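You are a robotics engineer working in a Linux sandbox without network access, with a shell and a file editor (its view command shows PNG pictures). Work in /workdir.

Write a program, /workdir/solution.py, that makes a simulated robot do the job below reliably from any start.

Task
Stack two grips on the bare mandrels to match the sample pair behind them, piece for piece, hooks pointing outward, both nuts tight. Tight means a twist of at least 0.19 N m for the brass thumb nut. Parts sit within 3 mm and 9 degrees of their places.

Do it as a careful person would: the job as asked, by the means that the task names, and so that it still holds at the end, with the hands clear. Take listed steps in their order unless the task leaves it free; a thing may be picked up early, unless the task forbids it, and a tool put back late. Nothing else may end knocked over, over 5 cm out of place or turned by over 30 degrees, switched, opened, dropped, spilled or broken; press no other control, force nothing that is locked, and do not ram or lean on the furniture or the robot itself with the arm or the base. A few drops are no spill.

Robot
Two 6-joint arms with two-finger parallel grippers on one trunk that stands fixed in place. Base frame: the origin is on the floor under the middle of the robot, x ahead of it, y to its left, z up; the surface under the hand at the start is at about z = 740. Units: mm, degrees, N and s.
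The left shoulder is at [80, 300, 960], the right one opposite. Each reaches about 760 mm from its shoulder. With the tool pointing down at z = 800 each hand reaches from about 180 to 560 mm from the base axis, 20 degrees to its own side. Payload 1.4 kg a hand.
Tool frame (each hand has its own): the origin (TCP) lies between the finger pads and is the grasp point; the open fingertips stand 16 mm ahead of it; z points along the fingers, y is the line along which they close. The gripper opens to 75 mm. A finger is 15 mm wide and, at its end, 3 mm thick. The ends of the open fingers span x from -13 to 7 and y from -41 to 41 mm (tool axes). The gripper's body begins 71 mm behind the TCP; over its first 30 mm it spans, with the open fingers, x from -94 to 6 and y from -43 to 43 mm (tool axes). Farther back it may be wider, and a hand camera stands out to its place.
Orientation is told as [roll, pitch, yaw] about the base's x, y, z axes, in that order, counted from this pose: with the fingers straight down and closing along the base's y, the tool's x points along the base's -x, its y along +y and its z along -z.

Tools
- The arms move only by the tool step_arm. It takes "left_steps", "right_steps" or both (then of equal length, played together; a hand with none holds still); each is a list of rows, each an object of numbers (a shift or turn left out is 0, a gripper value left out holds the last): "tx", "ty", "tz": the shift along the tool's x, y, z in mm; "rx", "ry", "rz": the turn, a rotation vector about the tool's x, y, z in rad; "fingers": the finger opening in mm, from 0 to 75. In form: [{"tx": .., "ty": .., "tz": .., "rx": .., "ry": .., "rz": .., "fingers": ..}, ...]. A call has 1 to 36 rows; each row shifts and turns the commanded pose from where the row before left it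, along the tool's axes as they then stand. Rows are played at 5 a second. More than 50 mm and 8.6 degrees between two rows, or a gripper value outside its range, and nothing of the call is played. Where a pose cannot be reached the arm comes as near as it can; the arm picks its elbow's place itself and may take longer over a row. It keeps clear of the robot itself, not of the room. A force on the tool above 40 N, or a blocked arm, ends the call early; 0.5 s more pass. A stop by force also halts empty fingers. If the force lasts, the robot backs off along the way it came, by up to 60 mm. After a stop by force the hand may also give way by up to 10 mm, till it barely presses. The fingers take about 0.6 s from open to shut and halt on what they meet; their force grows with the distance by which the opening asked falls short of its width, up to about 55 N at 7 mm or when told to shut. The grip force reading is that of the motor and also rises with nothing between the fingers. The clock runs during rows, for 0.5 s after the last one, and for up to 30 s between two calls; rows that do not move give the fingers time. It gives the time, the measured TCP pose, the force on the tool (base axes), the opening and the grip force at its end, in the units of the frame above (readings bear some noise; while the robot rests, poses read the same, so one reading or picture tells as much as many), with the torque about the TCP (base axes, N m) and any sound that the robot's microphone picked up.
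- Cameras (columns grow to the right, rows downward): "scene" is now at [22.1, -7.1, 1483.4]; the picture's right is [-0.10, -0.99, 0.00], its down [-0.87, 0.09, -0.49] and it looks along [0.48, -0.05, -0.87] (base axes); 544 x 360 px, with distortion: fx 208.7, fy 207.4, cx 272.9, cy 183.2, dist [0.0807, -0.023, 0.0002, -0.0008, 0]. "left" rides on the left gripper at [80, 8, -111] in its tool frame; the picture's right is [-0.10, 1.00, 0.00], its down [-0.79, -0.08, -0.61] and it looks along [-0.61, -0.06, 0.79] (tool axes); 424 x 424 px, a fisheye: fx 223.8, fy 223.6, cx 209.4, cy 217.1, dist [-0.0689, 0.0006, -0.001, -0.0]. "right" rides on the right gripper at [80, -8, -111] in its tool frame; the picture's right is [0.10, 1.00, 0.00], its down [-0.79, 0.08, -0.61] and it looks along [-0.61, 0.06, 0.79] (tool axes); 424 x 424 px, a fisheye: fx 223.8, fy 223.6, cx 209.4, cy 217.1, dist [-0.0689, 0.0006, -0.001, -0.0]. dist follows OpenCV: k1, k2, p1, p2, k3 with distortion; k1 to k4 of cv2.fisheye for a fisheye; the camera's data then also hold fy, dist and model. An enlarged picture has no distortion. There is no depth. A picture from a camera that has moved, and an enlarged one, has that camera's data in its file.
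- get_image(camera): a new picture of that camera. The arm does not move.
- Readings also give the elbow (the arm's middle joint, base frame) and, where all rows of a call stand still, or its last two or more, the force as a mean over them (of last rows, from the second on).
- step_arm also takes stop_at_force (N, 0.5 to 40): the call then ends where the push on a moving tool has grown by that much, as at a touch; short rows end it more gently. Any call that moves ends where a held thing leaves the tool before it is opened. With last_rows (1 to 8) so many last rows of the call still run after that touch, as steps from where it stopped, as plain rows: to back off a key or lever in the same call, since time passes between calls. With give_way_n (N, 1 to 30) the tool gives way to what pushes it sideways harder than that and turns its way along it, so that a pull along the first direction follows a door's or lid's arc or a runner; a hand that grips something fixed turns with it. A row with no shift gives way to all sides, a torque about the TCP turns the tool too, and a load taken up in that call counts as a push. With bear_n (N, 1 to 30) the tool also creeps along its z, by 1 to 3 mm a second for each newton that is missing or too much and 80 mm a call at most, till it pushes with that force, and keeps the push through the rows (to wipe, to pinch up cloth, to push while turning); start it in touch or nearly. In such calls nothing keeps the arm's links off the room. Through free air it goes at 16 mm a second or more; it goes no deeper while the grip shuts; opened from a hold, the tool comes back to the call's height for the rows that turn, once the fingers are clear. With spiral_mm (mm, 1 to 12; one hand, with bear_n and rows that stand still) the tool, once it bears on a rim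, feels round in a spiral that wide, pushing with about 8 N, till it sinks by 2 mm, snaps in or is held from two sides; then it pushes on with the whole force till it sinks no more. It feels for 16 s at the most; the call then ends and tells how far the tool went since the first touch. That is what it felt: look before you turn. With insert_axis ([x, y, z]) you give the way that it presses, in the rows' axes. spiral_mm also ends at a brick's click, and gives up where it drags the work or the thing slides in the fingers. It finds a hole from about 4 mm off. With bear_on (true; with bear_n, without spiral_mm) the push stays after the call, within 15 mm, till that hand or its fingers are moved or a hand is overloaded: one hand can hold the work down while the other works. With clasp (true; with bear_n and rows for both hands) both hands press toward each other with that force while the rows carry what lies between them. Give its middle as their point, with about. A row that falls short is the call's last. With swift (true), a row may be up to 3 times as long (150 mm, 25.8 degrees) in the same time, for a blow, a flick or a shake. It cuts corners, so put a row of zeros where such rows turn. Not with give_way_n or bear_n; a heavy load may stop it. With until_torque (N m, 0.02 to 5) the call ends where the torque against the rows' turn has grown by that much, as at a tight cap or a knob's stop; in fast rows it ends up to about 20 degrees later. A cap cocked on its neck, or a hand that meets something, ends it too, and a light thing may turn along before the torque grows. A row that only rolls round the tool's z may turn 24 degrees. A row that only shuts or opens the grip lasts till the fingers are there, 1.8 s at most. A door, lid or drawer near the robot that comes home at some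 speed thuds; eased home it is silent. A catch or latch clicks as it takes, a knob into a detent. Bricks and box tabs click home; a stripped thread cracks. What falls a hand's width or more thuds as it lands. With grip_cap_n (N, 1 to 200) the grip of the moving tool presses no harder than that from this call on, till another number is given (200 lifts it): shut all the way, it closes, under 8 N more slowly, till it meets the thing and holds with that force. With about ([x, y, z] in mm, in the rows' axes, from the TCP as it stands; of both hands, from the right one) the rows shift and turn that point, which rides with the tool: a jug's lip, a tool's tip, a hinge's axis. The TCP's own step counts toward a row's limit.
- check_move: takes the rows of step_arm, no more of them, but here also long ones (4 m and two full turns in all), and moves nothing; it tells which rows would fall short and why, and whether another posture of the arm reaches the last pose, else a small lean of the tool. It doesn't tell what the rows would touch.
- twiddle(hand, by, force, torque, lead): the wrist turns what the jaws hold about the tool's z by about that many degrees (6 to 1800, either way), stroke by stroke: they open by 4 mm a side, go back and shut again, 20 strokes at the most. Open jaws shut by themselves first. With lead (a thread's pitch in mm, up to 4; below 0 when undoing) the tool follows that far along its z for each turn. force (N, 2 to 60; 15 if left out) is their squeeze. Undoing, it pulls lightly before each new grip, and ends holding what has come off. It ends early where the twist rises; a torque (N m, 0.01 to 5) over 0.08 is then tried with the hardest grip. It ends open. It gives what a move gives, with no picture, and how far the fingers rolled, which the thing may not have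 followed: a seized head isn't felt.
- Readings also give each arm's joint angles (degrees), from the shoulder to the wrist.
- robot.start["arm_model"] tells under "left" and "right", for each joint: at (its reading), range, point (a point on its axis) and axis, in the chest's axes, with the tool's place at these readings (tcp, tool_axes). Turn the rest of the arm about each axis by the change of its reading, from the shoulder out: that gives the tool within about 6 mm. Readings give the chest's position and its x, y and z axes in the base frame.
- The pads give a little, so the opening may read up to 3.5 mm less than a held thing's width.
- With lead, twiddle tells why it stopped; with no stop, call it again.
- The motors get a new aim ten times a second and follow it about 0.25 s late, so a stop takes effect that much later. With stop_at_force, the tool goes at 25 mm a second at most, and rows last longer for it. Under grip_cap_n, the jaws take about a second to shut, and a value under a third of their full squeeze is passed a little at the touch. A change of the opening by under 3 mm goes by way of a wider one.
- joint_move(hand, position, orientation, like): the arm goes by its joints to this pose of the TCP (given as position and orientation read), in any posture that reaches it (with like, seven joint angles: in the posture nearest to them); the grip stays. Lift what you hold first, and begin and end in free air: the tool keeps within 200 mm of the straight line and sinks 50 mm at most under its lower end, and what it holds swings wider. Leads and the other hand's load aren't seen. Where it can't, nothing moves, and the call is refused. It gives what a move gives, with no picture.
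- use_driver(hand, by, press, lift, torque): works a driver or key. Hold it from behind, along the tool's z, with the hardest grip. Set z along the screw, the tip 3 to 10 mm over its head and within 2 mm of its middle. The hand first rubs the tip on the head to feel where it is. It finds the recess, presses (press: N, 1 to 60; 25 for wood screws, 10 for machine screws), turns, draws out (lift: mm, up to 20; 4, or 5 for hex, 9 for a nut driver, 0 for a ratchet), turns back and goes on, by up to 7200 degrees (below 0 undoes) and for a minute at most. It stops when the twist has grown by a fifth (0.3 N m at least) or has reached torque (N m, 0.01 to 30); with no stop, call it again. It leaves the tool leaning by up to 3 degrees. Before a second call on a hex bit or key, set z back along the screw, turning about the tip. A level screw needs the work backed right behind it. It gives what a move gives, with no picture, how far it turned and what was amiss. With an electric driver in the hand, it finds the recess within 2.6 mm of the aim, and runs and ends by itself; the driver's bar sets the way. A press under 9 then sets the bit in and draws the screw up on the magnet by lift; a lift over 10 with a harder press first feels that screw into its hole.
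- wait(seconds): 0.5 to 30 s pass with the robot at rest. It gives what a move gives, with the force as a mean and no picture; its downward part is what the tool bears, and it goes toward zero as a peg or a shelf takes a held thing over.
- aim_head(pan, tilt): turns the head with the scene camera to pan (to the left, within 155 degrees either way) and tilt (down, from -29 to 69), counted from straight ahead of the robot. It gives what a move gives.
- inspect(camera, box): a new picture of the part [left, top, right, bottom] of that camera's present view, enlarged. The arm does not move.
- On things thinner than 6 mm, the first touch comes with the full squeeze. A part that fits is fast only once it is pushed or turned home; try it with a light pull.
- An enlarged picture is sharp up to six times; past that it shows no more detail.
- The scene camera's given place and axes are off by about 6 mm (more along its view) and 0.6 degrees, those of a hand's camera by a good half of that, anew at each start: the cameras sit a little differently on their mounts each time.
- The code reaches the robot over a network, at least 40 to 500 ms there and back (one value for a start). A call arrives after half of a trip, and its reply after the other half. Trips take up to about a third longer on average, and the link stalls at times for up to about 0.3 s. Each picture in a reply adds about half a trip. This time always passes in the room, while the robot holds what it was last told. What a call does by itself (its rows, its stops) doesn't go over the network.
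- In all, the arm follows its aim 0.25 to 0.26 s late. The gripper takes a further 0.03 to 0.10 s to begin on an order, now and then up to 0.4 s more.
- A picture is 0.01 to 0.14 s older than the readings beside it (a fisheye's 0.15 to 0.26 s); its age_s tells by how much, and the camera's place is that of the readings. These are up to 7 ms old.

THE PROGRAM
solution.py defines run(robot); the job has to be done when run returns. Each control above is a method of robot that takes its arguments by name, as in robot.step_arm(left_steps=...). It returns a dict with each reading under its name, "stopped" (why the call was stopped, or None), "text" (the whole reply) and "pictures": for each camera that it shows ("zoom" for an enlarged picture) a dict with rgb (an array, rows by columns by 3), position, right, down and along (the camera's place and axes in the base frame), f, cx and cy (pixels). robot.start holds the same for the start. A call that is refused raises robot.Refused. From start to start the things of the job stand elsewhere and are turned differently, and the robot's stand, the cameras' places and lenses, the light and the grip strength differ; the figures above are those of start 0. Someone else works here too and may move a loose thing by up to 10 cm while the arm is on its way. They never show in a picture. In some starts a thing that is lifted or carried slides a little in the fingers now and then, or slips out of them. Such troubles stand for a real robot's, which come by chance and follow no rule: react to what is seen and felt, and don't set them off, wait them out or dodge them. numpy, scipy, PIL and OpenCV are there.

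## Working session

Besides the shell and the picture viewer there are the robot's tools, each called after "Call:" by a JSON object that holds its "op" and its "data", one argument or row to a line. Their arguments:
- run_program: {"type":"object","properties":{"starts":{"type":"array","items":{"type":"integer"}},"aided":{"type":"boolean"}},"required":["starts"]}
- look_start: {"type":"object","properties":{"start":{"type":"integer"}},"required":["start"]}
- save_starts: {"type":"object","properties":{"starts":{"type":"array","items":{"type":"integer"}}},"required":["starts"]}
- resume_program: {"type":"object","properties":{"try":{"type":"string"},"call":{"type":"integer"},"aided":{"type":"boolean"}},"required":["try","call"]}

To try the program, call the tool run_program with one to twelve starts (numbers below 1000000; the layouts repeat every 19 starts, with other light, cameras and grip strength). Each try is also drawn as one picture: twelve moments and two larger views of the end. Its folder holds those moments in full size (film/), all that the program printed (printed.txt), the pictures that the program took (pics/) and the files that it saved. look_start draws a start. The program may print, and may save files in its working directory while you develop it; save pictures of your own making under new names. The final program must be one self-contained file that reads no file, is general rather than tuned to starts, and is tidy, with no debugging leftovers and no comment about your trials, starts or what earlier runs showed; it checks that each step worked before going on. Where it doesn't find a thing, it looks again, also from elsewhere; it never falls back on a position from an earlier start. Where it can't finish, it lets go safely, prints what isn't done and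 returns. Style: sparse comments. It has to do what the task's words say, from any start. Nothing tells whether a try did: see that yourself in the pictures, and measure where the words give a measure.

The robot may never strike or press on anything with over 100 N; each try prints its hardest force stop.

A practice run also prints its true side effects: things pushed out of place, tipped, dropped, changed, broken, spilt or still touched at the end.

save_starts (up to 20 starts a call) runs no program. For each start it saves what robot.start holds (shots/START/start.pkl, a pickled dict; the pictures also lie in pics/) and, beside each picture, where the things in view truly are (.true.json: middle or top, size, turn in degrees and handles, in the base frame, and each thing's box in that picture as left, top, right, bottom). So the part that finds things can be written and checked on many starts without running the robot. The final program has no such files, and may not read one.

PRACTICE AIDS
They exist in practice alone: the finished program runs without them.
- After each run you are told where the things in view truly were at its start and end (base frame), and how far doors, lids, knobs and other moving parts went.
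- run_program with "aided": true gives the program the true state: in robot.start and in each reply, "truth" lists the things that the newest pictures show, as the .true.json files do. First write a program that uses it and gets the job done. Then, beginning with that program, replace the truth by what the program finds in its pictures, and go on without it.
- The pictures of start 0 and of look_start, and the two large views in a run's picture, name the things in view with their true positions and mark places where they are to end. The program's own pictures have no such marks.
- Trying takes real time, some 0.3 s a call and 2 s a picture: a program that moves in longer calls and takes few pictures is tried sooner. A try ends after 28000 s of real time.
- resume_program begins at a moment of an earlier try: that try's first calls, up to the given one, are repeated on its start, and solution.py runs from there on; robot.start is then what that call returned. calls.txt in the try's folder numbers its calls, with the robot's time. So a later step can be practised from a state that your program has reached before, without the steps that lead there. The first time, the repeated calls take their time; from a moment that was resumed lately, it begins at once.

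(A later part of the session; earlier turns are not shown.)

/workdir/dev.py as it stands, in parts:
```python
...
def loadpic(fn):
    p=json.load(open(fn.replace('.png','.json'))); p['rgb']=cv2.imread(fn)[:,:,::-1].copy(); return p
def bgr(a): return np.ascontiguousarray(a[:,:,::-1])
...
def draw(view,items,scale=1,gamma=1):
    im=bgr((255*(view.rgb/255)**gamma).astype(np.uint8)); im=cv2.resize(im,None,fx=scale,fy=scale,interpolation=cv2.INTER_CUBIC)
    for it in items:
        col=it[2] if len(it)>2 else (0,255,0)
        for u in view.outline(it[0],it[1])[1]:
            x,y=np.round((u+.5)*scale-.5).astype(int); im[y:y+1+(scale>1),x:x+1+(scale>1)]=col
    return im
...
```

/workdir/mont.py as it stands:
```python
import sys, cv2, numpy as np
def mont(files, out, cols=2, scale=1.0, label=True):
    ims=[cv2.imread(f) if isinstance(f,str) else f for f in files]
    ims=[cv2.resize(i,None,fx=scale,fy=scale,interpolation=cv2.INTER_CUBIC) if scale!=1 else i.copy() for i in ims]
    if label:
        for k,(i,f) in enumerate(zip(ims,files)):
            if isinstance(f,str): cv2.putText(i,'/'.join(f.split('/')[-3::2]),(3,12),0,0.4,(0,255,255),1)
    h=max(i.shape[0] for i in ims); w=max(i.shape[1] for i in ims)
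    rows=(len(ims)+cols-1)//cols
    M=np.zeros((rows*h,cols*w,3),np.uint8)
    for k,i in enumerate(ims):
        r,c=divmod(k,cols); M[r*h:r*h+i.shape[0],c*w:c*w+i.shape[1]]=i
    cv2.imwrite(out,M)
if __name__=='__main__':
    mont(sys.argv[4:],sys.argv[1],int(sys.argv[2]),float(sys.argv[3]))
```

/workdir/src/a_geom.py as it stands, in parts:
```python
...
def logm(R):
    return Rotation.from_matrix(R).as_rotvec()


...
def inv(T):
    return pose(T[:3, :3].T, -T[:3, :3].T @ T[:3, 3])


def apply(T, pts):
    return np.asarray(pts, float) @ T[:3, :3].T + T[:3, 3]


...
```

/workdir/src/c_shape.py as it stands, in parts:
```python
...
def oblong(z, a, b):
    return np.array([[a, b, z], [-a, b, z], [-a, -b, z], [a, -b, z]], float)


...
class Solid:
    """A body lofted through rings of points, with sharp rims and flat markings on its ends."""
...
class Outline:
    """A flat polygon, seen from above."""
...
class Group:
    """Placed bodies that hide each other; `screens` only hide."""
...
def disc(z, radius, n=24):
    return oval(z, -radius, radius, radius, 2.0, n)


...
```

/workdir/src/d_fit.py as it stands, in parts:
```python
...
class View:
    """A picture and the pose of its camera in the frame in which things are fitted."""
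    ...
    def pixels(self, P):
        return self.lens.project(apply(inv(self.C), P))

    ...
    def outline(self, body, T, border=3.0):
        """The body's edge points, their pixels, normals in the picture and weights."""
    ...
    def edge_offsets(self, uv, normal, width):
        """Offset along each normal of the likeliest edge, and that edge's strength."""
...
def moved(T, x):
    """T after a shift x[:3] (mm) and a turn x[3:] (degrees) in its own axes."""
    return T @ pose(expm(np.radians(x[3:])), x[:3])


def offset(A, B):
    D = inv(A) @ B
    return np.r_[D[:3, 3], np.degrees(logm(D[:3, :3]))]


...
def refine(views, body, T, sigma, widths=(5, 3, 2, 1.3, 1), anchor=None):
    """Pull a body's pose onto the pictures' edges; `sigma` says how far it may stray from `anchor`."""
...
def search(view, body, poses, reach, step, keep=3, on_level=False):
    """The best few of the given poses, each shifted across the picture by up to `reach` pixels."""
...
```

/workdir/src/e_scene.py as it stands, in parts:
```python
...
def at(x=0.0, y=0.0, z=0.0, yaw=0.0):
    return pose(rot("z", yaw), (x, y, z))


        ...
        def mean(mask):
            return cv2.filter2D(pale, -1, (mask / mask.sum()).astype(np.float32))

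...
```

Call:
{"op": "run_program", "data": {
  "starts": [19,20,21,22,23,24,25,26,27,28],
  "aided": true
}}

```text
start 19: the program ran to its end; ended at 32 s after 22 calls; force stops 0; side effects: none; picture: runs/009_start19/film.png
truly, at the start (base frame, mm): brass ferrule middle [578.0, 15.0, 748.0], turned 123.0 degrees; black horn ring middle [673.0, -214.0, 744.0], turned -156.0 degrees; white bone ring middle [550.0, -107.0, 744.0], turned 37.0 degrees; dark grip block middle [399.0, -75.0, 760.0], turned 84.0 degrees; white bone ring middle [345.0, -464.0, 744.0], turned 78.0 degrees; black horn ring middle [292.0, 237.0, 744.0], turned -147.0 degrees; dark hooked pommel middle [396.0, 93.0, 756.0], turned -99.0 degrees; brass end ring middle [334.0, -386.0, 744.0], turned -64.0 degrees; steel ferrule middle [450.0, 367.0, 748.0], turned -29.0 degrees; red resin ring middle [566.0, -249.0, 744.0], turned 13.0 degrees; pale grip block middle [557.0, 262.0, 754.0], turned -148.0 degrees; black horn ring middle [429.0, -176.0, 744.0], turned 177.0 degrees; pale grip block middle [355.0, -4.0, 754.0], turned 156.0 degrees; red resin ring middle [308.0, -294.0, 744.0], turned 115.0 degrees; pale hooked pommel middle [560.0, 380.0, 756.0], turned 64.0 degrees; brass thumb nut middle [438.0, -340.0, 746.0], turned 30.0 degrees
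truly, at the end (base frame, mm): brass ferrule middle [578.0, 15.0, 748.0], turned 123.0 degrees; black horn ring middle [673.0, -214.0, 744.0], turned -156.0 degrees; white bone ring middle [550.0, -107.0, 744.0], turned 37.0 degrees; dark grip block middle [399.0, -75.0, 760.0], turned 84.0 degrees; white bone ring middle [345.0, -464.0, 744.0], turned 78.0 degrees; black horn ring middle [292.0, 237.0, 744.0], turned -147.0 degrees; dark hooked pommel middle [396.0, 93.0, 756.0], turned -99.0 degrees; brass end ring middle [334.0, -386.0, 744.0], turned -64.0 degrees; steel ferrule middle [450.0, 367.0, 748.0], turned -29.0 degrees; red resin ring middle [566.0, -249.0, 744.0], turned 13.0 degrees; pale grip block middle [557.0, 262.0, 754.0], turned -148.0 degrees; black horn ring middle [429.0, -176.0, 744.0], turned 177.0 degrees; pale grip block middle [355.0, -4.0, 754.0], turned 156.0 degrees; red resin ring middle [308.0, -294.0, 744.0], turned 115.0 degrees; pale hooked pommel middle [560.0, 380.0, 756.0], turned 64.0 degrees; brass thumb nut middle [438.0, -340.0, 746.0], turned 30.0 degrees

start 20: the program ran to its end; ended at 19 s after 22 calls; force stops 0; side effects: none; picture: runs/009_start20/film.png
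truly, at the start (base frame, mm): brass ferrule middle [270.0, 704.0, 748.0], turned 173.0 degrees; black horn ring middle [306.0, 244.0, 744.0], turned 35.0 degrees; white bone ring middle [583.0, 362.0, 744.0], turned -55.0 degrees; dark grip block middle [452.0, 116.0, 760.0], turned 105.0 degrees; white bone ring middle [297.0, -25.0, 744.0], turned -166.0 degrees; black horn ring middle [392.0, 578.0, 744.0], turned -92.0 degrees; dark hooked pommel middle [275.0, 471.0, 756.0], turned 80.0 degrees; brass end ring middle [497.0, -137.0, 744.0], turned -12.0 degrees; steel ferrule middle [333.0, 321.0, 748.0], turned -172.0 degrees; red resin ring middle [315.0, 99.0, 744.0], turned 42.0 degrees; pale grip block middle [473.0, 464.0, 754.0], turned 3.0 degrees; black horn ring middle [554.0, 248.0, 744.0], turned -39.0 degrees; pale grip block middle [504.0, 368.0, 754.0], turned -92.0 degrees; red resin ring middle [662.0, 105.0, 744.0], turned 80.0 degrees; pale hooked pommel middle [461.0, 619.0, 756.0], turned 145.0 degrees; brass thumb nut middle [394.0, 71.0, 746.0], turned -91.0 degrees
truly, at the end (base frame, mm): brass ferrule middle [270.0, 704.0, 748.0], turned 173.0 degrees; black horn ring middle [306.0, 244.0, 744.0], turned 35.0 degrees; white bone ring middle [583.0, 362.0, 744.0], turned -55.0 degrees; dark grip block middle [452.0, 116.0, 760.0], turned 105.0 degrees; white bone ring middle [297.0, -25.0, 744.0], turned -166.0 degrees; black horn ring middle [392.0, 578.0, 744.0], turned -92.0 degrees; dark hooked pommel middle [275.0, 471.0, 756.0], turned 80.0 degrees; brass end ring middle [497.0, -137.0, 744.0], turned -12.0 degrees; steel ferrule middle [333.0, 321.0, 748.0], turned -172.0 degrees; red resin ring middle [315.0, 99.0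, 744.0], turned 42.0 degrees; pale grip block middle [473.0, 464.0, 754.0], turned 3.0 degrees; black horn ring middle [554.0, 248.0, 744.0], turned -39.0 degrees; pale grip block middle [504.0, 368.0, 754.0], turned -92.0 degrees; red resin ring middle [662.0, 105.0, 744.0], turned 80.0 degrees; pale hooked pommel middle [461.0, 619.0, 756.0], turned 145.0 degrees; brass thumb nut middle [394.0, 71.0, 746.0], turned -91.0 degrees

start 21: the program ran to its end; ended at 16 s after 22 calls; force stops 0; side effects: none; picture: runs/009_start21/film.png
truly, at the start (base frame, mm): brass ferrule middle [494.0, -150.0, 748.0], turned 10.0 degrees; black horn ring middle [595.0, -192.0, 744.0], turned 175.0 degrees; white bone ring middle [487.0, 175.0, 744.0], turned -179.0 degrees; dark grip block middle [413.0, 8.0, 760.0], turned 10.0 degrees; white bone ring middle [650.0, -128.0, 744.0], turned 69.0 degrees; black horn ring middle [476.0, 335.0, 744.0], turned -24.0 degrees; dark hooked pommel middle [358.0, 270.0, 756.0], turned -157.0 degrees; brass end ring middle [634.0, -387.0, 744.0], turned 97.0 degrees; steel ferrule middle [351.0, -4.0, 748.0], turned -73.0 degrees; red resin ring middle [600.0, 22.0, 744.0], turned -95.0 degrees; pale grip block middle [530.0, 254.0, 754.0], turned -19.0 degrees; black horn ring middle [315.0, -231.0, 744.0], turned -107.0 degrees; pale grip block middle [575.0, -62.0, 754.0], turned -177.0 degrees; red resin ring middle [299.0, -114.0, 744.0], turned 179.0 degrees; pale hooked pommel middle [561.0, 177.0, 756.0], turned -115.0 degrees; brass thumb nut middle [415.0, -385.0, 746.0], turned -103.0 degrees
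truly, at the end (base frame, mm): brass ferrule middle [494.0, -150.0, 748.0], turned 10.0 degrees; black horn ring middle [595.0, -192.0, 744.0], turned 175.0 degrees; white bone ring middle [487.0, 175.0, 744.0], turned -179.0 degrees; dark grip block middle [413.0, 8.0, 760.0], turned 10.0 degrees; white bone ring middle [650.0, -128.0, 744.0], turned 69.0 degrees; black horn ring middle [476.0, 335.0, 744.0], turned -24.0 degrees; dark hooked pommel middle [358.0, 270.0, 756.0], turned -157.0 degrees; brass end ring middle [634.0, -387.0, 744.0], turned 97.0 degrees; steel ferrule middle [351.0, -4.0, 748.0], turned -73.0 degrees; red resin ring middle [600.0, 22.0, 744.0], turned -95.0 degrees; pale grip block middle [530.0, 254.0, 754.0], turned -19.0 degrees; black horn ring middle [315.0, -231.0, 744.0], turned -107.0 degrees; pale grip block middle [575.0, -62.0, 754.0], turned -177.0 degrees; red resin ring middle [299.0, -114.0, 744.0], turned 179.0 degrees; pale hooked pommel middle [561.0, 177.0, 756.0], turned -115.0 degrees; brass thumb nut middle [415.0, -385.0, 746.0], turned -103.0 degrees

start 22: the program ran to its end; ended at 22 s after 22 calls; force stops 0; side effects: none; picture: runs/009_start22/film.png
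truly, at the start (base frame, mm): brass ferrule middle [480.0, 327.0, 748.0], turned -134.0 degrees; black horn ring middle [598.0, -328.0, 744.0], turned -4.0 degrees; white bone ring middle [287.0, 253.0, 744.0], turned -46.0 degrees; dark grip block middle [311.0, -324.0, 760.0], turned -66.0 degrees; white bone ring middle [260.0, -137.0, 744.0], turned -91.0 degrees; black horn ring middle [491.0, 394.0, 744.0], turned 149.0 degrees; dark hooked pommel middle [355.0, 148.0, 756.0], turned -78.0 degrees; steel ferrule middle [626.0, 348.0, 748.0], turned -33.0 degrees; red resin ring middle [386.0, 17.0, 744.0], turned 23.0 degrees; pale grip block middle [557.0, 325.0, 754.0], turned 101.0 degrees; black horn ring middle [607.0, -96.0, 744.0], turned -43.0 degrees; pale grip block middle [640.0, 235.0, 754.0], turned 53.0 degrees; red resin ring middle [585.0, 34.0, 744.0], turned -46.0 degrees; pale hooked pommel middle [559.0, 158.0, 756.0], turned 43.0 degrees; brass thumb nut middle [508.0, -199.0, 746.0], turned -52.0 degrees; brass thumb nut middle [595.0, -196.0, 746.0], turned -71.0 degrees
truly, at the end (base frame, mm): brass ferrule middle [480.0, 327.0, 748.0], turned -134.0 degrees; black horn ring middle [598.0, -328.0, 744.0], turned -4.0 degrees; white bone ring middle [287.0, 253.0, 744.0], turned -46.0 degrees; dark grip block middle [311.0, -324.0, 760.0], turned -66.0 degrees; white bone ring middle [260.0, -137.0, 744.0], turned -91.0 degrees; black horn ring middle [491.0, 394.0, 744.0], turned 149.0 degrees; dark hooked pommel middle [355.0, 148.0, 756.0], turned -78.0 degrees; brass end ring middle [702.0, -253.0, 744.0], turned 25.0 degrees; steel ferrule middle [626.0, 348.0, 748.0], turned -33.0 degrees; red resin ring middle [386.0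, 17.0, 744.0], turned 23.0 degrees; pale grip block middle [557.0, 325.0, 754.0], turned 101.0 degrees; black horn ring middle [607.0, -96.0, 744.0], turned -43.0 degrees; pale grip block middle [640.0, 235.0, 754.0], turned 53.0 degrees; red resin ring middle [585.0, 34.0, 744.0], turned -46.0 degrees; pale hooked pommel middle [559.0, 158.0, 756.0], turned 43.0 degrees; brass thumb nut middle [508.0, -199.0, 746.0], turned -52.0 degrees

start 23: the program ran to its end; ended at 17 s after 22 calls; force stops 0; side effects: none; picture: runs/009_start23/film.png
truly, at the start (base frame, mm): brass ferrule middle [641.0, 139.0, 748.0], turned -162.0 degrees; black horn ring middle [597.0, -72.0, 744.0], turned -33.0 degrees; white bone ring middle [486.0, 277.0, 744.0], turned 124.0 degrees; dark grip block middle [548.0, -264.0, 760.0], turned -50.0 degrees; white bone ring middle [417.0, -9.0, 744.0], turned -11.0 degrees; black horn ring middle [570.0, 146.0, 744.0], turned -118.0 degrees; dark hooked pommel middle [357.0, 146.0, 756.0], turned 148.0 degrees; brass end ring middle [501.0, -97.0, 744.0], turned 175.0 degrees; steel ferrule middle [615.0, 507.0, 748.0], turned -14.0 degrees; red resin ring middle [550.0, 71.0, 744.0], turned -175.0 degrees; pale grip block middle [397.0, 307.0, 754.0], turned -20.0 degrees; black horn ring middle [630.0, -145.0, 744.0], turned 124.0 degrees; pale grip block middle [438.0, 199.0, 754.0], turned 3.0 degrees; red resin ring middle [336.0, -338.0, 744.0], turned 112.0 degrees; pale hooked pommel middle [626.0, 241.0, 756.0], turned 60.0 degrees; brass thumb nut middle [538.0, -345.0, 746.0], turned -71.0 degrees
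truly, at the end (base frame, mm): brass ferrule middle [641.0, 139.0, 748.0], turned -162.0 degrees; black horn ring middle [597.0, -72.0, 744.0], turned -33.0 degrees; white bone ring middle [486.0, 277.0, 744.0], turned 124.0 degrees; dark grip block middle [548.0, -264.0, 760.0], turned -50.0 degrees; white bone ring middle [417.0, -9.0, 744.0], turned -11.0 degrees; black horn ring middle [570.0, 146.0, 744.0], turned -118.0 degrees; dark hooked pommel middle [357.0, 146.0, 756.0], turned 148.0 degrees; brass end ring middle [501.0, -97.0, 744.0], turned 175.0 degrees; steel ferrule middle [615.0, 507.0, 748.0], turned -14.0 degrees; red resin ring middle [550.0, 71.0, 744.0], turned -175.0 degrees; pale grip block middle [397.0, 307.0, 754.0], turned -20.0 degrees; black horn ring middle [630.0, -145.0, 744.0], turned 124.0 degrees; pale grip block middle [438.0, 199.0, 754.0], turned 3.0 degrees; red resin ring middle [336.0, -338.0, 744.0], turned 112.0 degrees; pale hooked pommel middle [626.0, 241.0, 756.0], turned 60.0 degrees; brass thumb nut middle [538.0, -345.0, 746.0], turned -71.0 degrees

start 24: the program ran to its end; ended at 23 s after 22 calls; force stops 0; side effects: none; picture: runs/009_start24/film.png
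truly, at the start (base frame, mm): brass ferrule middle [328.0, 225.0, 748.0], turned -109.0 degrees; black horn ring middle [459.0, -186.0, 744.0], turned -77.0 degrees; white bone ring middle [417.0, 393.0, 744.0], turned 66.0 degrees; dark grip block middle [544.0, -226.0, 760.0], turned 51.0 degrees; white bone ring middle [657.0, -157.0, 744.0], turned 143.0 degrees; black horn ring middle [552.0, 64.0, 744.0], turned 168.0 degrees; dark hooked pommel middle [740.0, 324.0, 756.0], turned -89.0 degrees; brass end ring middle [551.0, -150.0, 744.0], turned 115.0 degrees; steel ferrule middle [392.0, 72.0, 748.0], turned 113.0 degrees; red resin ring middle [360.0, 9.0, 744.0], turned 18.0 degrees; pale grip block middle [281.0, 6.0, 754.0], turned -2.0 degrees; black horn ring middle [359.0, -260.0, 744.0], turned -22.0 degrees; pale grip block middle [525.0, 137.0, 754.0], turned 101.0 degrees; red resin ring middle [515.0, -383.0, 744.0], turned 175.0 degrees; pale hooked pommel middle [625.0, 63.0, 756.0], turned -8.0 degrees; brass thumb nut middle [592.0, -358.0, 746.0], turned 156.0 degrees
truly, at the end (base frame, mm): brass ferrule middle [328.0, 225.0, 748.0], turned -109.0 degrees; black horn ring middle [459.0, -186.0, 744.0], turned -77.0 degrees; white bone ring middle [417.0, 393.0, 744.0], turned 66.0 degrees; dark grip block middle [544.0, -226.0, 760.0], turned 51.0 degrees; white bone ring middle [657.0, -157.0, 744.0], turned 143.0 degrees; black horn ring middle [552.0, 64.0, 744.0], turned 168.0 degrees; dark hooked pommel middle [740.0, 324.0, 756.0], turned -89.0 degrees; brass end ring middle [551.0, -150.0, 744.0], turned 115.0 degrees; steel ferrule middle [392.0, 72.0, 748.0], turned 113.0 degrees; red resin ring middle [360.0, 9.0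, 744.0], turned 18.0 degrees; pale grip block middle [281.0, 6.0, 754.0], turned -2.0 degrees; black horn ring middle [359.0, -260.0, 744.0], turned -22.0 degrees; pale grip block middle [525.0, 137.0, 754.0], turned 101.0 degrees; red resin ring middle [515.0, -383.0, 744.0], turned 175.0 degrees; pale hooked pommel middle [625.0, 63.0, 756.0], turned -8.0 degrees; brass thumb nut middle [592.0, -358.0, 746.0], turned 156.0 degrees

start 25: the program ran to its end; ended at 19 s after 22 calls; force stops 0; side effects: none; picture: runs/009_start25/film.png
truly, at the start (base frame, mm): brass ferrule middle [584.0, -96.0, 748.0], turned 147.0 degrees; black horn ring middle [534.0, -213.0, 744.0], turned 72.0 degrees; white bone ring middle [493.0, 104.0, 744.0], turned -60.0 degrees; dark grip block middle [409.0, -378.0, 760.0], turned 87.0 degrees; white bone ring middle [385.0, -225.0, 744.0], turned 106.0 degrees; black horn ring middle [735.0, 189.0, 744.0], turned -133.0 degrees; dark hooked pommel middle [447.0, 312.0, 756.0], turned -75.0 degrees; brass end ring middle [501.0, -453.0, 744.0], turned -49.0 degrees; steel ferrule middle [555.0, -27.0, 748.0], turned -43.0 degrees; red resin ring middle [357.0, -70.0, 744.0], turned -175.0 degrees; pale grip block middle [329.0, 64.0, 754.0], turned -152.0 degrees; black horn ring middle [650.0, -16.0, 744.0], turned 137.0 degrees; pale grip block middle [400.0, -156.0, 754.0], turned -41.0 degrees; red resin ring middle [723.0, -283.0, 744.0], turned 47.0 degrees; pale hooked pommel middle [513.0, 236.0, 756.0], turned 157.0 degrees; brass thumb nut middle [474.0, -324.0, 746.0], turned -129.0 degrees
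truly, at the end (base frame, mm): brass ferrule middle [584.0, -96.0, 748.0], turned 147.0 degrees; black horn ring middle [534.0, -213.0, 744.0], turned 72.0 degrees; white bone ring middle [493.0, 104.0, 744.0], turned -60.0 degrees; dark grip block middle [409.0, -378.0, 760.0], turned 87.0 degrees; white bone ring middle [385.0, -225.0, 744.0], turned 106.0 degrees; black horn ring middle [735.0, 189.0, 744.0], turned -133.0 degrees; dark hooked pommel middle [447.0, 312.0, 756.0], turned -75.0 degrees; brass end ring middle [501.0, -453.0, 744.0], turned -49.0 degrees; steel ferrule middle [555.0, -27.0, 748.0], turned -43.0 degrees; red resin ring middle [357.0, -70.0, 744.0], turned -175.0 degrees; pale grip block middle [329.0, 64.0, 754.0], turned -152.0 degrees; black horn ring middle [650.0, -16.0, 744.0], turned 137.0 degrees; pale grip block middle [400.0, -156.0, 754.0], turned -41.0 degrees; red resin ring middle [723.0, -283.0, 744.0], turned 47.0 degrees; pale hooked pommel middle [513.0, 236.0, 756.0], turned 157.0 degrees; brass thumb nut middle [474.0, -324.0, 746.0], turned -129.0 degrees

start 26: the program ran to its end; ended at 21 s after 22 calls; force stops 0; side effects: none; picture: runs/009_start26/film.png
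truly, at the start (base frame, mm): brass ferrule middle [555.0, 349.0, 748.0], turned -10.0 degrees; black horn ring middle [474.0, -33.0, 744.0], turned -48.0 degrees; white bone ring middle [571.0, 208.0, 744.0], turned 126.0 degrees; dark grip block middle [341.0, -209.0, 760.0], turned 15.0 degrees; white bone ring middle [544.0, -108.0, 744.0], turned 38.0 degrees; black horn ring middle [520.0, 472.0, 744.0], turned 25.0 degrees; dark hooked pommel middle [364.0, 263.0, 756.0], turned -172.0 degrees; brass end ring middle [400.0, 23.0, 744.0], turned 32.0 degrees; steel ferrule middle [552.0, 287.0, 748.0], turned -57.0 degrees; red resin ring middle [368.0, 159.0, 744.0], turned 115.0 degrees; pale grip block middle [678.0, 335.0, 754.0], turned 61.0 degrees; black horn ring middle [604.0, 51.0, 744.0], turned -141.0 degrees; pale grip block middle [347.0, 402.0, 754.0], turned 10.0 degrees; red resin ring middle [364.0, -83.0, 744.0], turned 158.0 degrees; pale hooked pommel middle [374.0, 493.0, 756.0], turned -139.0 degrees; brass thumb nut middle [601.0, -141.0, 746.0], turned 61.0 degrees
truly, at the end (base frame, mm): brass ferrule middle [555.0, 349.0, 748.0], turned -10.0 degrees; black horn ring middle [474.0, -33.0, 744.0], turned -48.0 degrees; white bone ring middle [571.0, 208.0, 744.0], turned 126.0 degrees; dark grip block middle [341.0, -209.0, 760.0], turned 15.0 degrees; white bone ring middle [544.0, -108.0, 744.0], turned 38.0 degrees; black horn ring middle [520.0, 472.0, 744.0], turned 25.0 degrees; dark hooked pommel middle [364.0, 263.0, 756.0], turned -172.0 degrees; brass end ring middle [400.0, 23.0, 744.0], turned 32.0 degrees; steel ferrule middle [552.0, 287.0, 748.0], turned -57.0 degrees; red resin ring middle [368.0, 159.0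, 744.0], turned 115.0 degrees; pale grip block middle [678.0, 335.0, 754.0], turned 61.0 degrees; black horn ring middle [604.0, 51.0, 744.0], turned -141.0 degrees; pale grip block middle [347.0, 402.0, 754.0], turned 10.0 degrees; red resin ring middle [364.0, -83.0, 744.0], turned 158.0 degrees; pale hooked pommel middle [374.0, 493.0, 756.0], turned -139.0 degrees; brass thumb nut middle [601.0, -141.0, 746.0], turned 61.0 degrees

start 27: the program ran to its end; ended at 20 s after 22 calls; force stops 0; side effects: none; picture: runs/009_start27/film.png
truly, at the start (base frame, mm): brass ferrule middle [470.0, 172.0, 748.0], turned 29.0 degrees; black horn ring middle [558.0, -434.0, 744.0], turned 31.0 degrees; white bone ring middle [574.0, -22.0, 744.0], turned 67.0 degrees; dark grip block middle [360.0, -209.0, 760.0], turned 176.0 degrees; white bone ring middle [307.0, -90.0, 744.0], turned -168.0 degrees; black horn ring middle [640.0, 354.0, 744.0], turned 39.0 degrees; dark hooked pommel middle [643.0, 191.0, 756.0], turned -85.0 degrees; brass end ring middle [417.0, -258.0, 744.0], turned 89.0 degrees; steel ferrule middle [568.0, 269.0, 748.0], turned -41.0 degrees; red resin ring middle [371.0, -152.0, 744.0], turned -159.0 degrees; pale grip block middle [320.0, 241.0, 754.0], turned 68.0 degrees; black horn ring middle [674.0, -155.0, 744.0], turned 64.0 degrees; pale grip block middle [386.0, 69.0, 754.0], turned 79.0 degrees; red resin ring middle [381.0, -372.0, 744.0], turned -131.0 degrees; pale hooked pommel middle [568.0, 144.0, 756.0], turned -100.0 degrees; brass thumb nut middle [531.0, -229.0, 746.0], turned 47.0 degrees
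truly, at the end (base frame, mm): brass ferrule middle [470.0, 172.0, 748.0], turned 29.0 degrees; black horn ring middle [558.0, -434.0, 744.0], turned 31.0 degrees; white bone ring middle [574.0, -22.0, 744.0], turned 67.0 degrees; dark grip block middle [360.0, -209.0, 760.0], turned 176.0 degrees; white bone ring middle [307.0, -90.0, 744.0], turned -168.0 degrees; black horn ring middle [640.0, 354.0, 744.0], turned 39.0 degrees; dark hooked pommel middle [643.0, 191.0, 756.0], turned -85.0 degrees; brass end ring middle [417.0, -258.0, 744.0], turned 89.0 degrees; steel ferrule middle [568.0, 269.0, 748.0], turned -41.0 degrees; red resin ring middle [371.0, -152.0, 744.0], turned -159.0 degrees; pale grip block middle [320.0, 241.0, 754.0], turned 68.0 degrees; black horn ring middle [674.0, -155.0, 744.0], turned 64.0 degrees; pale grip block middle [386.0, 69.0, 754.0], turned 79.0 degrees; red resin ring middle [381.0, -372.0, 744.0], turned -131.0 degrees; pale hooked pommel middle [568.0, 144.0, 756.0], turned -100.0 degrees; brass thumb nut middle [531.0, -229.0, 746.0], turned 47.0 degrees

start 28: the program ran to its end; ended at 18 s after 22 calls; force stops 0; side effects: none; picture: runs/009_start28/film.png
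truly, at the start (base frame, mm): brass ferrule middle [295.0, 302.0, 748.0], turned -137.0 degrees; black horn ring middle [601.0, -33.0, 744.0], turned -176.0 degrees; white bone ring middle [349.0, 235.0, 744.0], turned -15.0 degrees; dark grip block middle [772.0, -269.0, 760.0], turned 18.0 degrees; white bone ring middle [376.0, -255.0, 744.0], turned -176.0 degrees; black horn ring middle [426.0, 246.0, 744.0], turned 48.0 degrees; dark hooked pommel middle [418.0, 116.0, 756.0], turned -143.0 degrees; brass end ring middle [478.0, -217.0, 744.0], turned -38.0 degrees; steel ferrule middle [545.0, 141.0, 748.0], turned 157.0 degrees; red resin ring middle [334.0, -95.0, 744.0], turned -114.0 degrees; pale grip block middle [631.0, 201.0, 754.0], turned 113.0 degrees; black horn ring middle [594.0, -515.0, 744.0], turned 65.0 degrees; pale grip block middle [405.0, -179.0, 754.0], turned -168.0 degrees; red resin ring middle [546.0, -183.0, 744.0], turned 18.0 degrees; pale hooked pommel middle [540.0, 258.0, 756.0], turned -158.0 degrees; brass thumb nut middle [459.0, -315.0, 746.0], turned 96.0 degrees
truly, at the end (base frame, mm): brass ferrule middle [295.0, 302.0, 748.0], turned -137.0 degrees; black horn ring middle [601.0, -33.0, 744.0], turned -176.0 degrees; white bone ring middle [349.0, 235.0, 744.0], turned -15.0 degrees; dark grip block middle [772.0, -269.0, 760.0], turned 18.0 degrees; white bone ring middle [376.0, -255.0, 744.0], turned -176.0 degrees; black horn ring middle [426.0, 246.0, 744.0], turned 48.0 degrees; dark hooked pommel middle [418.0, 116.0, 756.0], turned -143.0 degrees; brass end ring middle [478.0, -217.0, 744.0], turned -38.0 degrees; steel ferrule middle [545.0, 141.0, 748.0], turned 157.0 degrees; red resin ring middle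 [334.0, -95.0, 744.0], turned -114.0 degrees; pale grip block middle [631.0, 201.0, 754.0], turned 113.0 degrees; black horn ring middle [594.0, -515.0, 744.0], turned 65.0 degrees; pale grip block middle [405.0, -179.0, 754.0], turned -168.0 degrees; red resin ring middle [546.0, -183.0, 744.0], turned 18.0 degrees; pale hooked pommel middle [540.0, 258.0, 756.0], turned -158.0 degrees; brass thumb nut middle [459.0, -315.0, 746.0], turned 96.0 degrees
```

```bash
cd /workdir
python3 - <<'EOF'
exec(open('/workdir/dev.py').read())
ims=[]
for s in range(19,29):
    L=pickle.load(open('runs/009_start%d/log.pkl'%s,'rb'))
    ims+=[bgr(L['pics'][0]['rgb']),bgr(L['pics'][1]['rgb'])]
mont(ims,'v/a.png',4,0.8)
EOF
```

```text
(no output)
```

View /workdir/v/a.png

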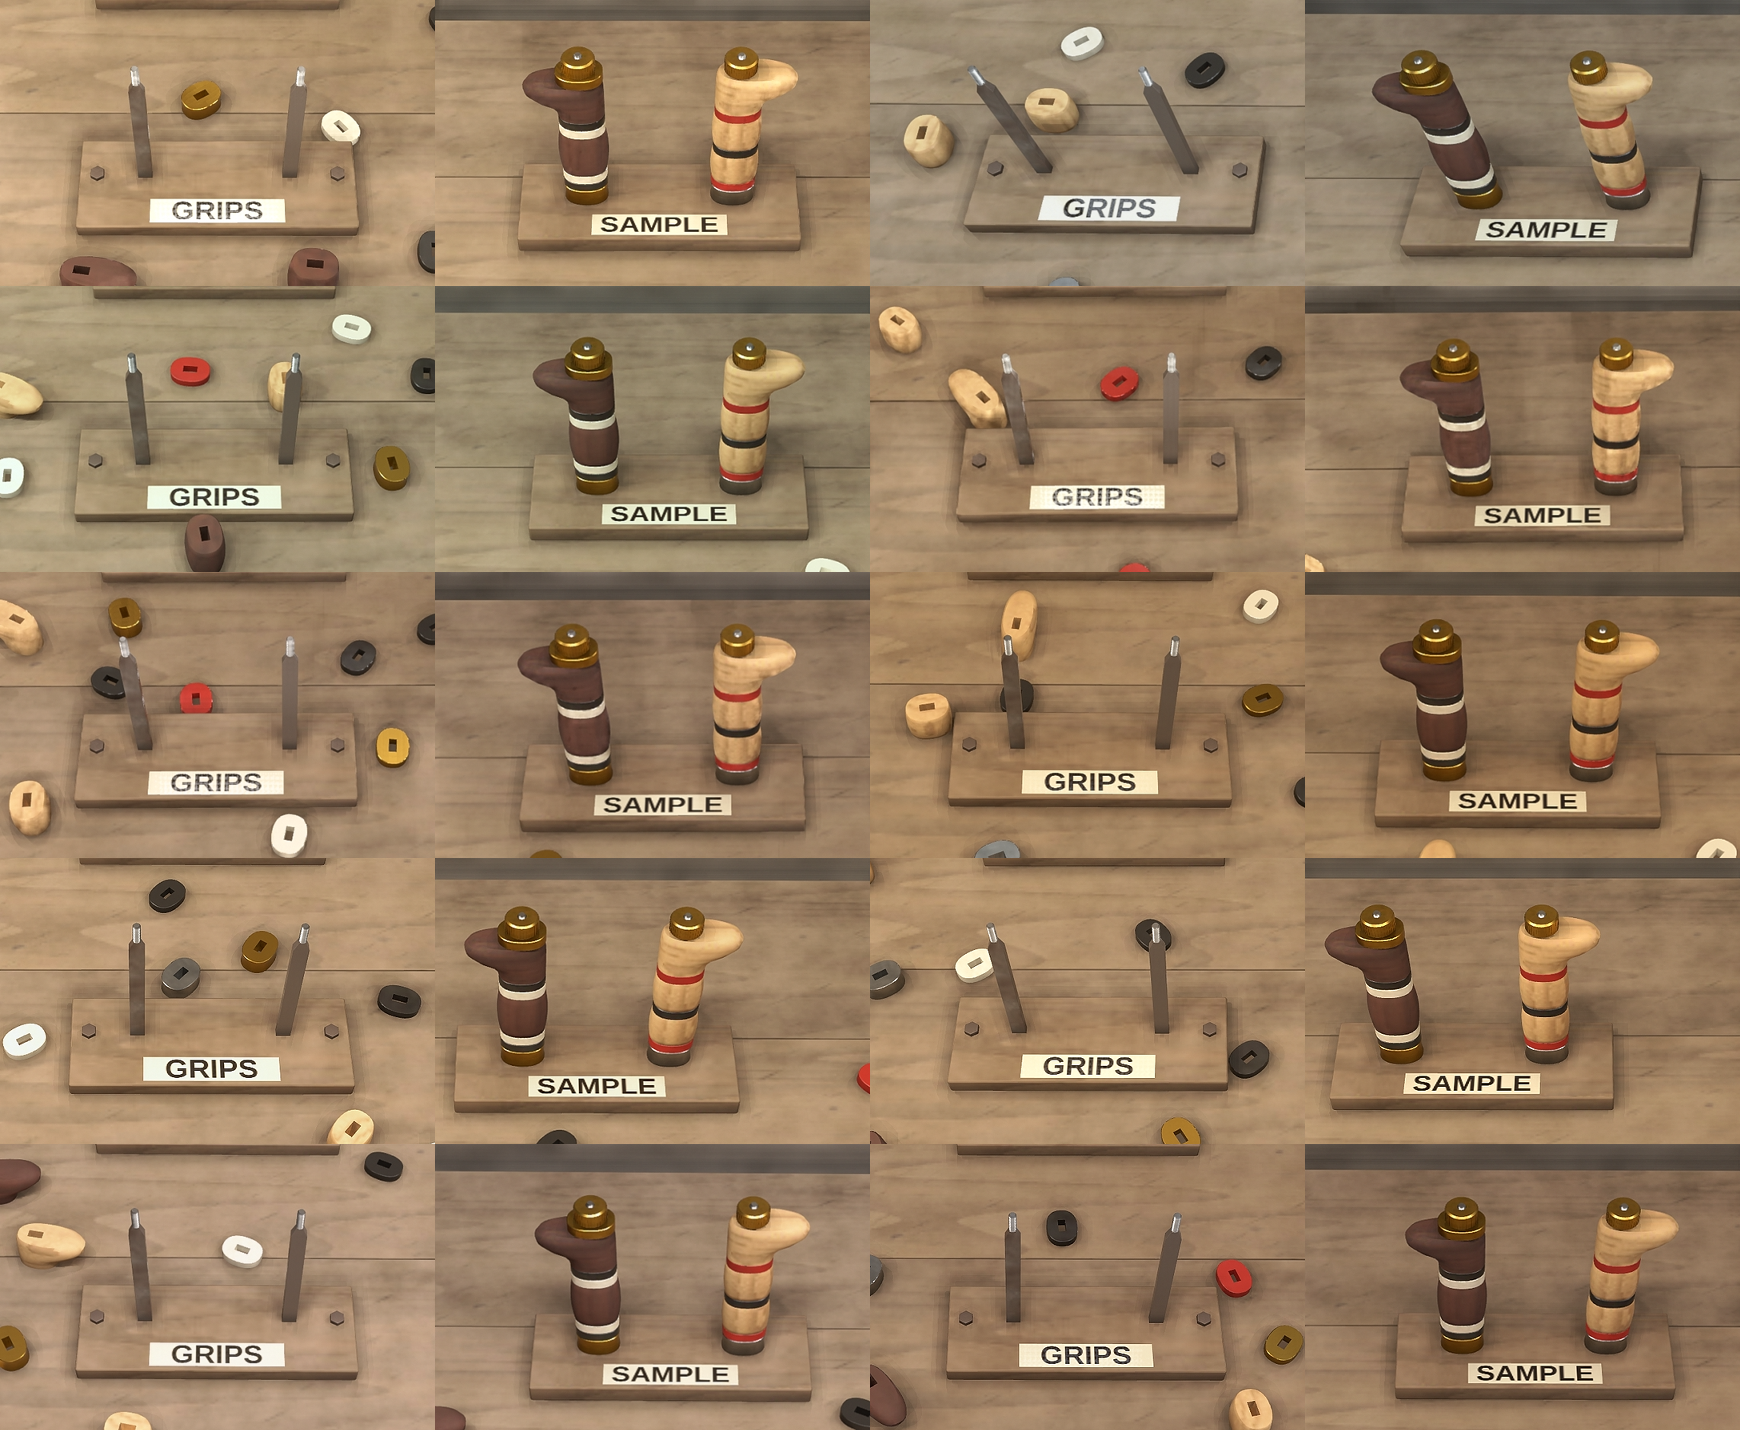

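```bash
cd /workdir; cat >> dev.py <<'EOF'
def fit_params(build,par,sig,obs,psig,iters=6,widths=(3,2,1.5,1.2,1,1),verbose=True):
    """build(par,k)->body ; obs = list of [views,T]; joint fit of shape parameters and poses"""
    names=list(par); x0=np.array([par[n] for n in names],float); x=x0.copy(); sg=np.array([sig.get(n,1.) for n in names]); anchors=[o[1] for o in obs]
    for it in range(iters):
        H=np.diag(1/sg**2); g=-(x-x0)/sg**2; wd=widths[min(it,len(widths)-1)]; sc=[]
        for k,o in enumerate(obs):
            b=build(dict(zip(names,x)),k); f=refine(o[0],b,o[1],psig,widths=(wd,wd),anchor=anchors[k]); o[1]=T=f.T; sc.append(f.score)
            bs=[build(dict(zip(names,x+0.05*e)),k) for e in np.eye(len(x))]
            Js=[];Jp=[];G=[];Ws=[]
            for v in o[0]:
                P,uv,n,W=v.outline(b,T); gap,st=v.edge_offsets(uv,n,wd)
                Jp.append(np.stack([((v.pixels(apply(moved(T,.01*e),P))-uv)*n).sum(1)/.01 for e in np.eye(6)],1))
                cols=[]
                for b2 in bs:
                    P2,u2,n2,_=v.outline(b2,T); d,i=spatial.cKDTree(P2).query(P)
                    cols.append(np.where((d<.6)&(abs((n2[i]*n).sum(1))>.995),((u2[i]-uv)*n).sum(1)/.05,0).clip(-40,40))
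                Js.append(np.stack(cols,1)); G.append(gap); Ws.append(W*st**2/(1+(gap/wd)**2)**2)
            Js,Jp,G,Ws=map(np.concatenate,(Js,Jp,G,Ws)); pr=np.diag(1/np.array(psig,float)**2)
            A=Jp.T@(Jp*Ws[:,None])+pr; B=Jp.T@(Js*Ws[:,None]); gp=Jp.T@(Ws*G)-pr@offset(anchors[k],T)
            H+=Js.T@(Js*Ws[:,None])-B.T@np.linalg.solve(A,B); g+=Js.T@(Ws*G)-B.T@np.linalg.solve(A,gp)
        x=x+np.linalg.solve(H,g)
    if verbose: print(' '.join('%s=%.2f(%.2f)'%a for a in zip(names,x,np.sqrt(np.diag(np.linalg.inv(H))))),'score %.3f'%np.mean(sc))
    return dict(zip(names,x))
EOF
cat > k7.py <<'EOF'
exec(open('dev.py').read())
par=dict(lx=-35.5,la=11,lb=55,px=-9.5,pa=42.5,ph=15,pb=115,bx=3,by=6,sh=116,th=126,nk=2.2,nky=2.2,tip=144,r=3,ch=1,bo=100,br=6.5,bh=4,lz=0)
def build(p,k=0):
    LAB=Outline(oblong(p['lz'],p['la'],p['lb'])+[p['lx'],0,0])
    PL=Solid([oblong(z,p['pa'],p['pb'])+[p['px'],0,0] for z in (-p['ph'],0)],gap=8.)
    BAR=Solid([oblong(0,p['bx'],p['by']),oblong(p['sh'],p['bx'],p['by']),oblong(p['th'],p['nk'],p['nky'])],rims=False,gap=2.)
    TH=Solid([disc(p['th'],p['r']),disc(p['tip']-p['ch'],p['r']),disc(p['tip'],p['r']-p['ch'])],rims=False,gap=1.,floor=False)
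    BO=Solid([disc(z,p['br'],6) for z in (0,p['bh'])],gap=2.)
    m=[(LAB,at()),(PL,at())]
    for s in (1,-1): m+=[(BAR,at(y=s*60)),(TH,at(y=s*60)),(BO,at(y=s*p['bo'],yaw=30))]
    return Group(m)
obs=[]; b=build(par)
for s in range(19,29):
    L=pickle.load(open('runs/009_start%d/log.pkl'%s,'rb')); v=View(L['pics'][0])
    T=search(v,b,[at(*L['F'][:3,3],yaw=a) for a in (-4,-2,0,2,4)],16,2,1,True)[0]
    f=refine([v],b,T,[10,10,10,.7,.7,3]); obs.append([[v],f.T])
for fn in (['036_right','037_zoom'],['043_right','044_zoom']):
    vs=[View(loadpic('runs/007_start0/pics/%s.png'%a)) for a in fn]
    c=search(vs[0],b,[at(500,-8,755,yaw=a) for a in (-4,-2,0,2,4)],30,2,3)
    f=max((refine(vs[:1],b,T,[15,15,15,4,4,4],widths=(8,6,5,4,3,2)) for T in c),key=lambda f:f.score)
    f=refine(vs,b,f.T,[15,15,15,4,4,4],widths=(8,6,5,4,3,2)); obs.append([vs,f.T])
p=fit_params(build,par,dict(dict.fromkeys(par,3.),lz=.3),obs,[10,10,10,2,2,3],iters=9,widths=(5,4,3,3,2,1.5,1.2,1))
for o in obs: print(o[1][:3,3],np.degrees(logm(o[1][:3,:3])))
b=build(p)
mont([draw(obs[k][0][j],[(b,obs[k][1])],scale=sc) for k,j,sc in ((0,0,1.6),(1,0,1.6),(10,1,2),(11,1,2))],'v/a.png',2)
EOF
time python3 k7.py
```

```text
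lx=-34.87(0.10) la=11.06(0.03) lb=55.01(0.08) px=-8.46(0.09) pa=41.87(0.07) ph=14.01(0.17) pb=114.07(0.10) bx=2.85(0.04) by=5.95(0.02) sh=116.70(0.54) th=123.85(0.80) nk=2.38(0.22) nky=3.29(0.33) tip=143.42(0.65) r=2.72(0.03) ch=1.58(0.56) bo=99.83(0.08) br=6.46(0.05) bh=3.93(0.16) lz=0.40(0.18) score 0.642
[485.59   0.25 755.28] [0.11 0.09 0.03]
[457.47 291.32 762.25] [-0.38 -0.79 -0.7 ]
[500.93  10.57 755.24] [ 0.51 -0.12  0.39]
[487.01  46.37 753.71] [-0.38  0.03  0.11]
[490.8   63.99 762.56] [0.39 0.04 0.51]
[498.58  -5.22 766.26] [ 0.11 -0.51 -0.15]
[482.05 -51.69 758.52] [0.31 0.04 0.  ]
[491.63  89.73 756.56] [-0.3  -0.16 -0.22]
[489.45   1.13 763.37] [ 0.24  0.14 -0.16]
[494.9  -54.27 746.74] [ 0.04 -0.01 -0.14]
[491.94  -1.64 756.24] [0.83 0.57 0.69]
[497.31   1.75 759.73] [2.45 0.35 0.59]
real	0m35.094s
user	0m32.724s
sys	0m0.635s
```

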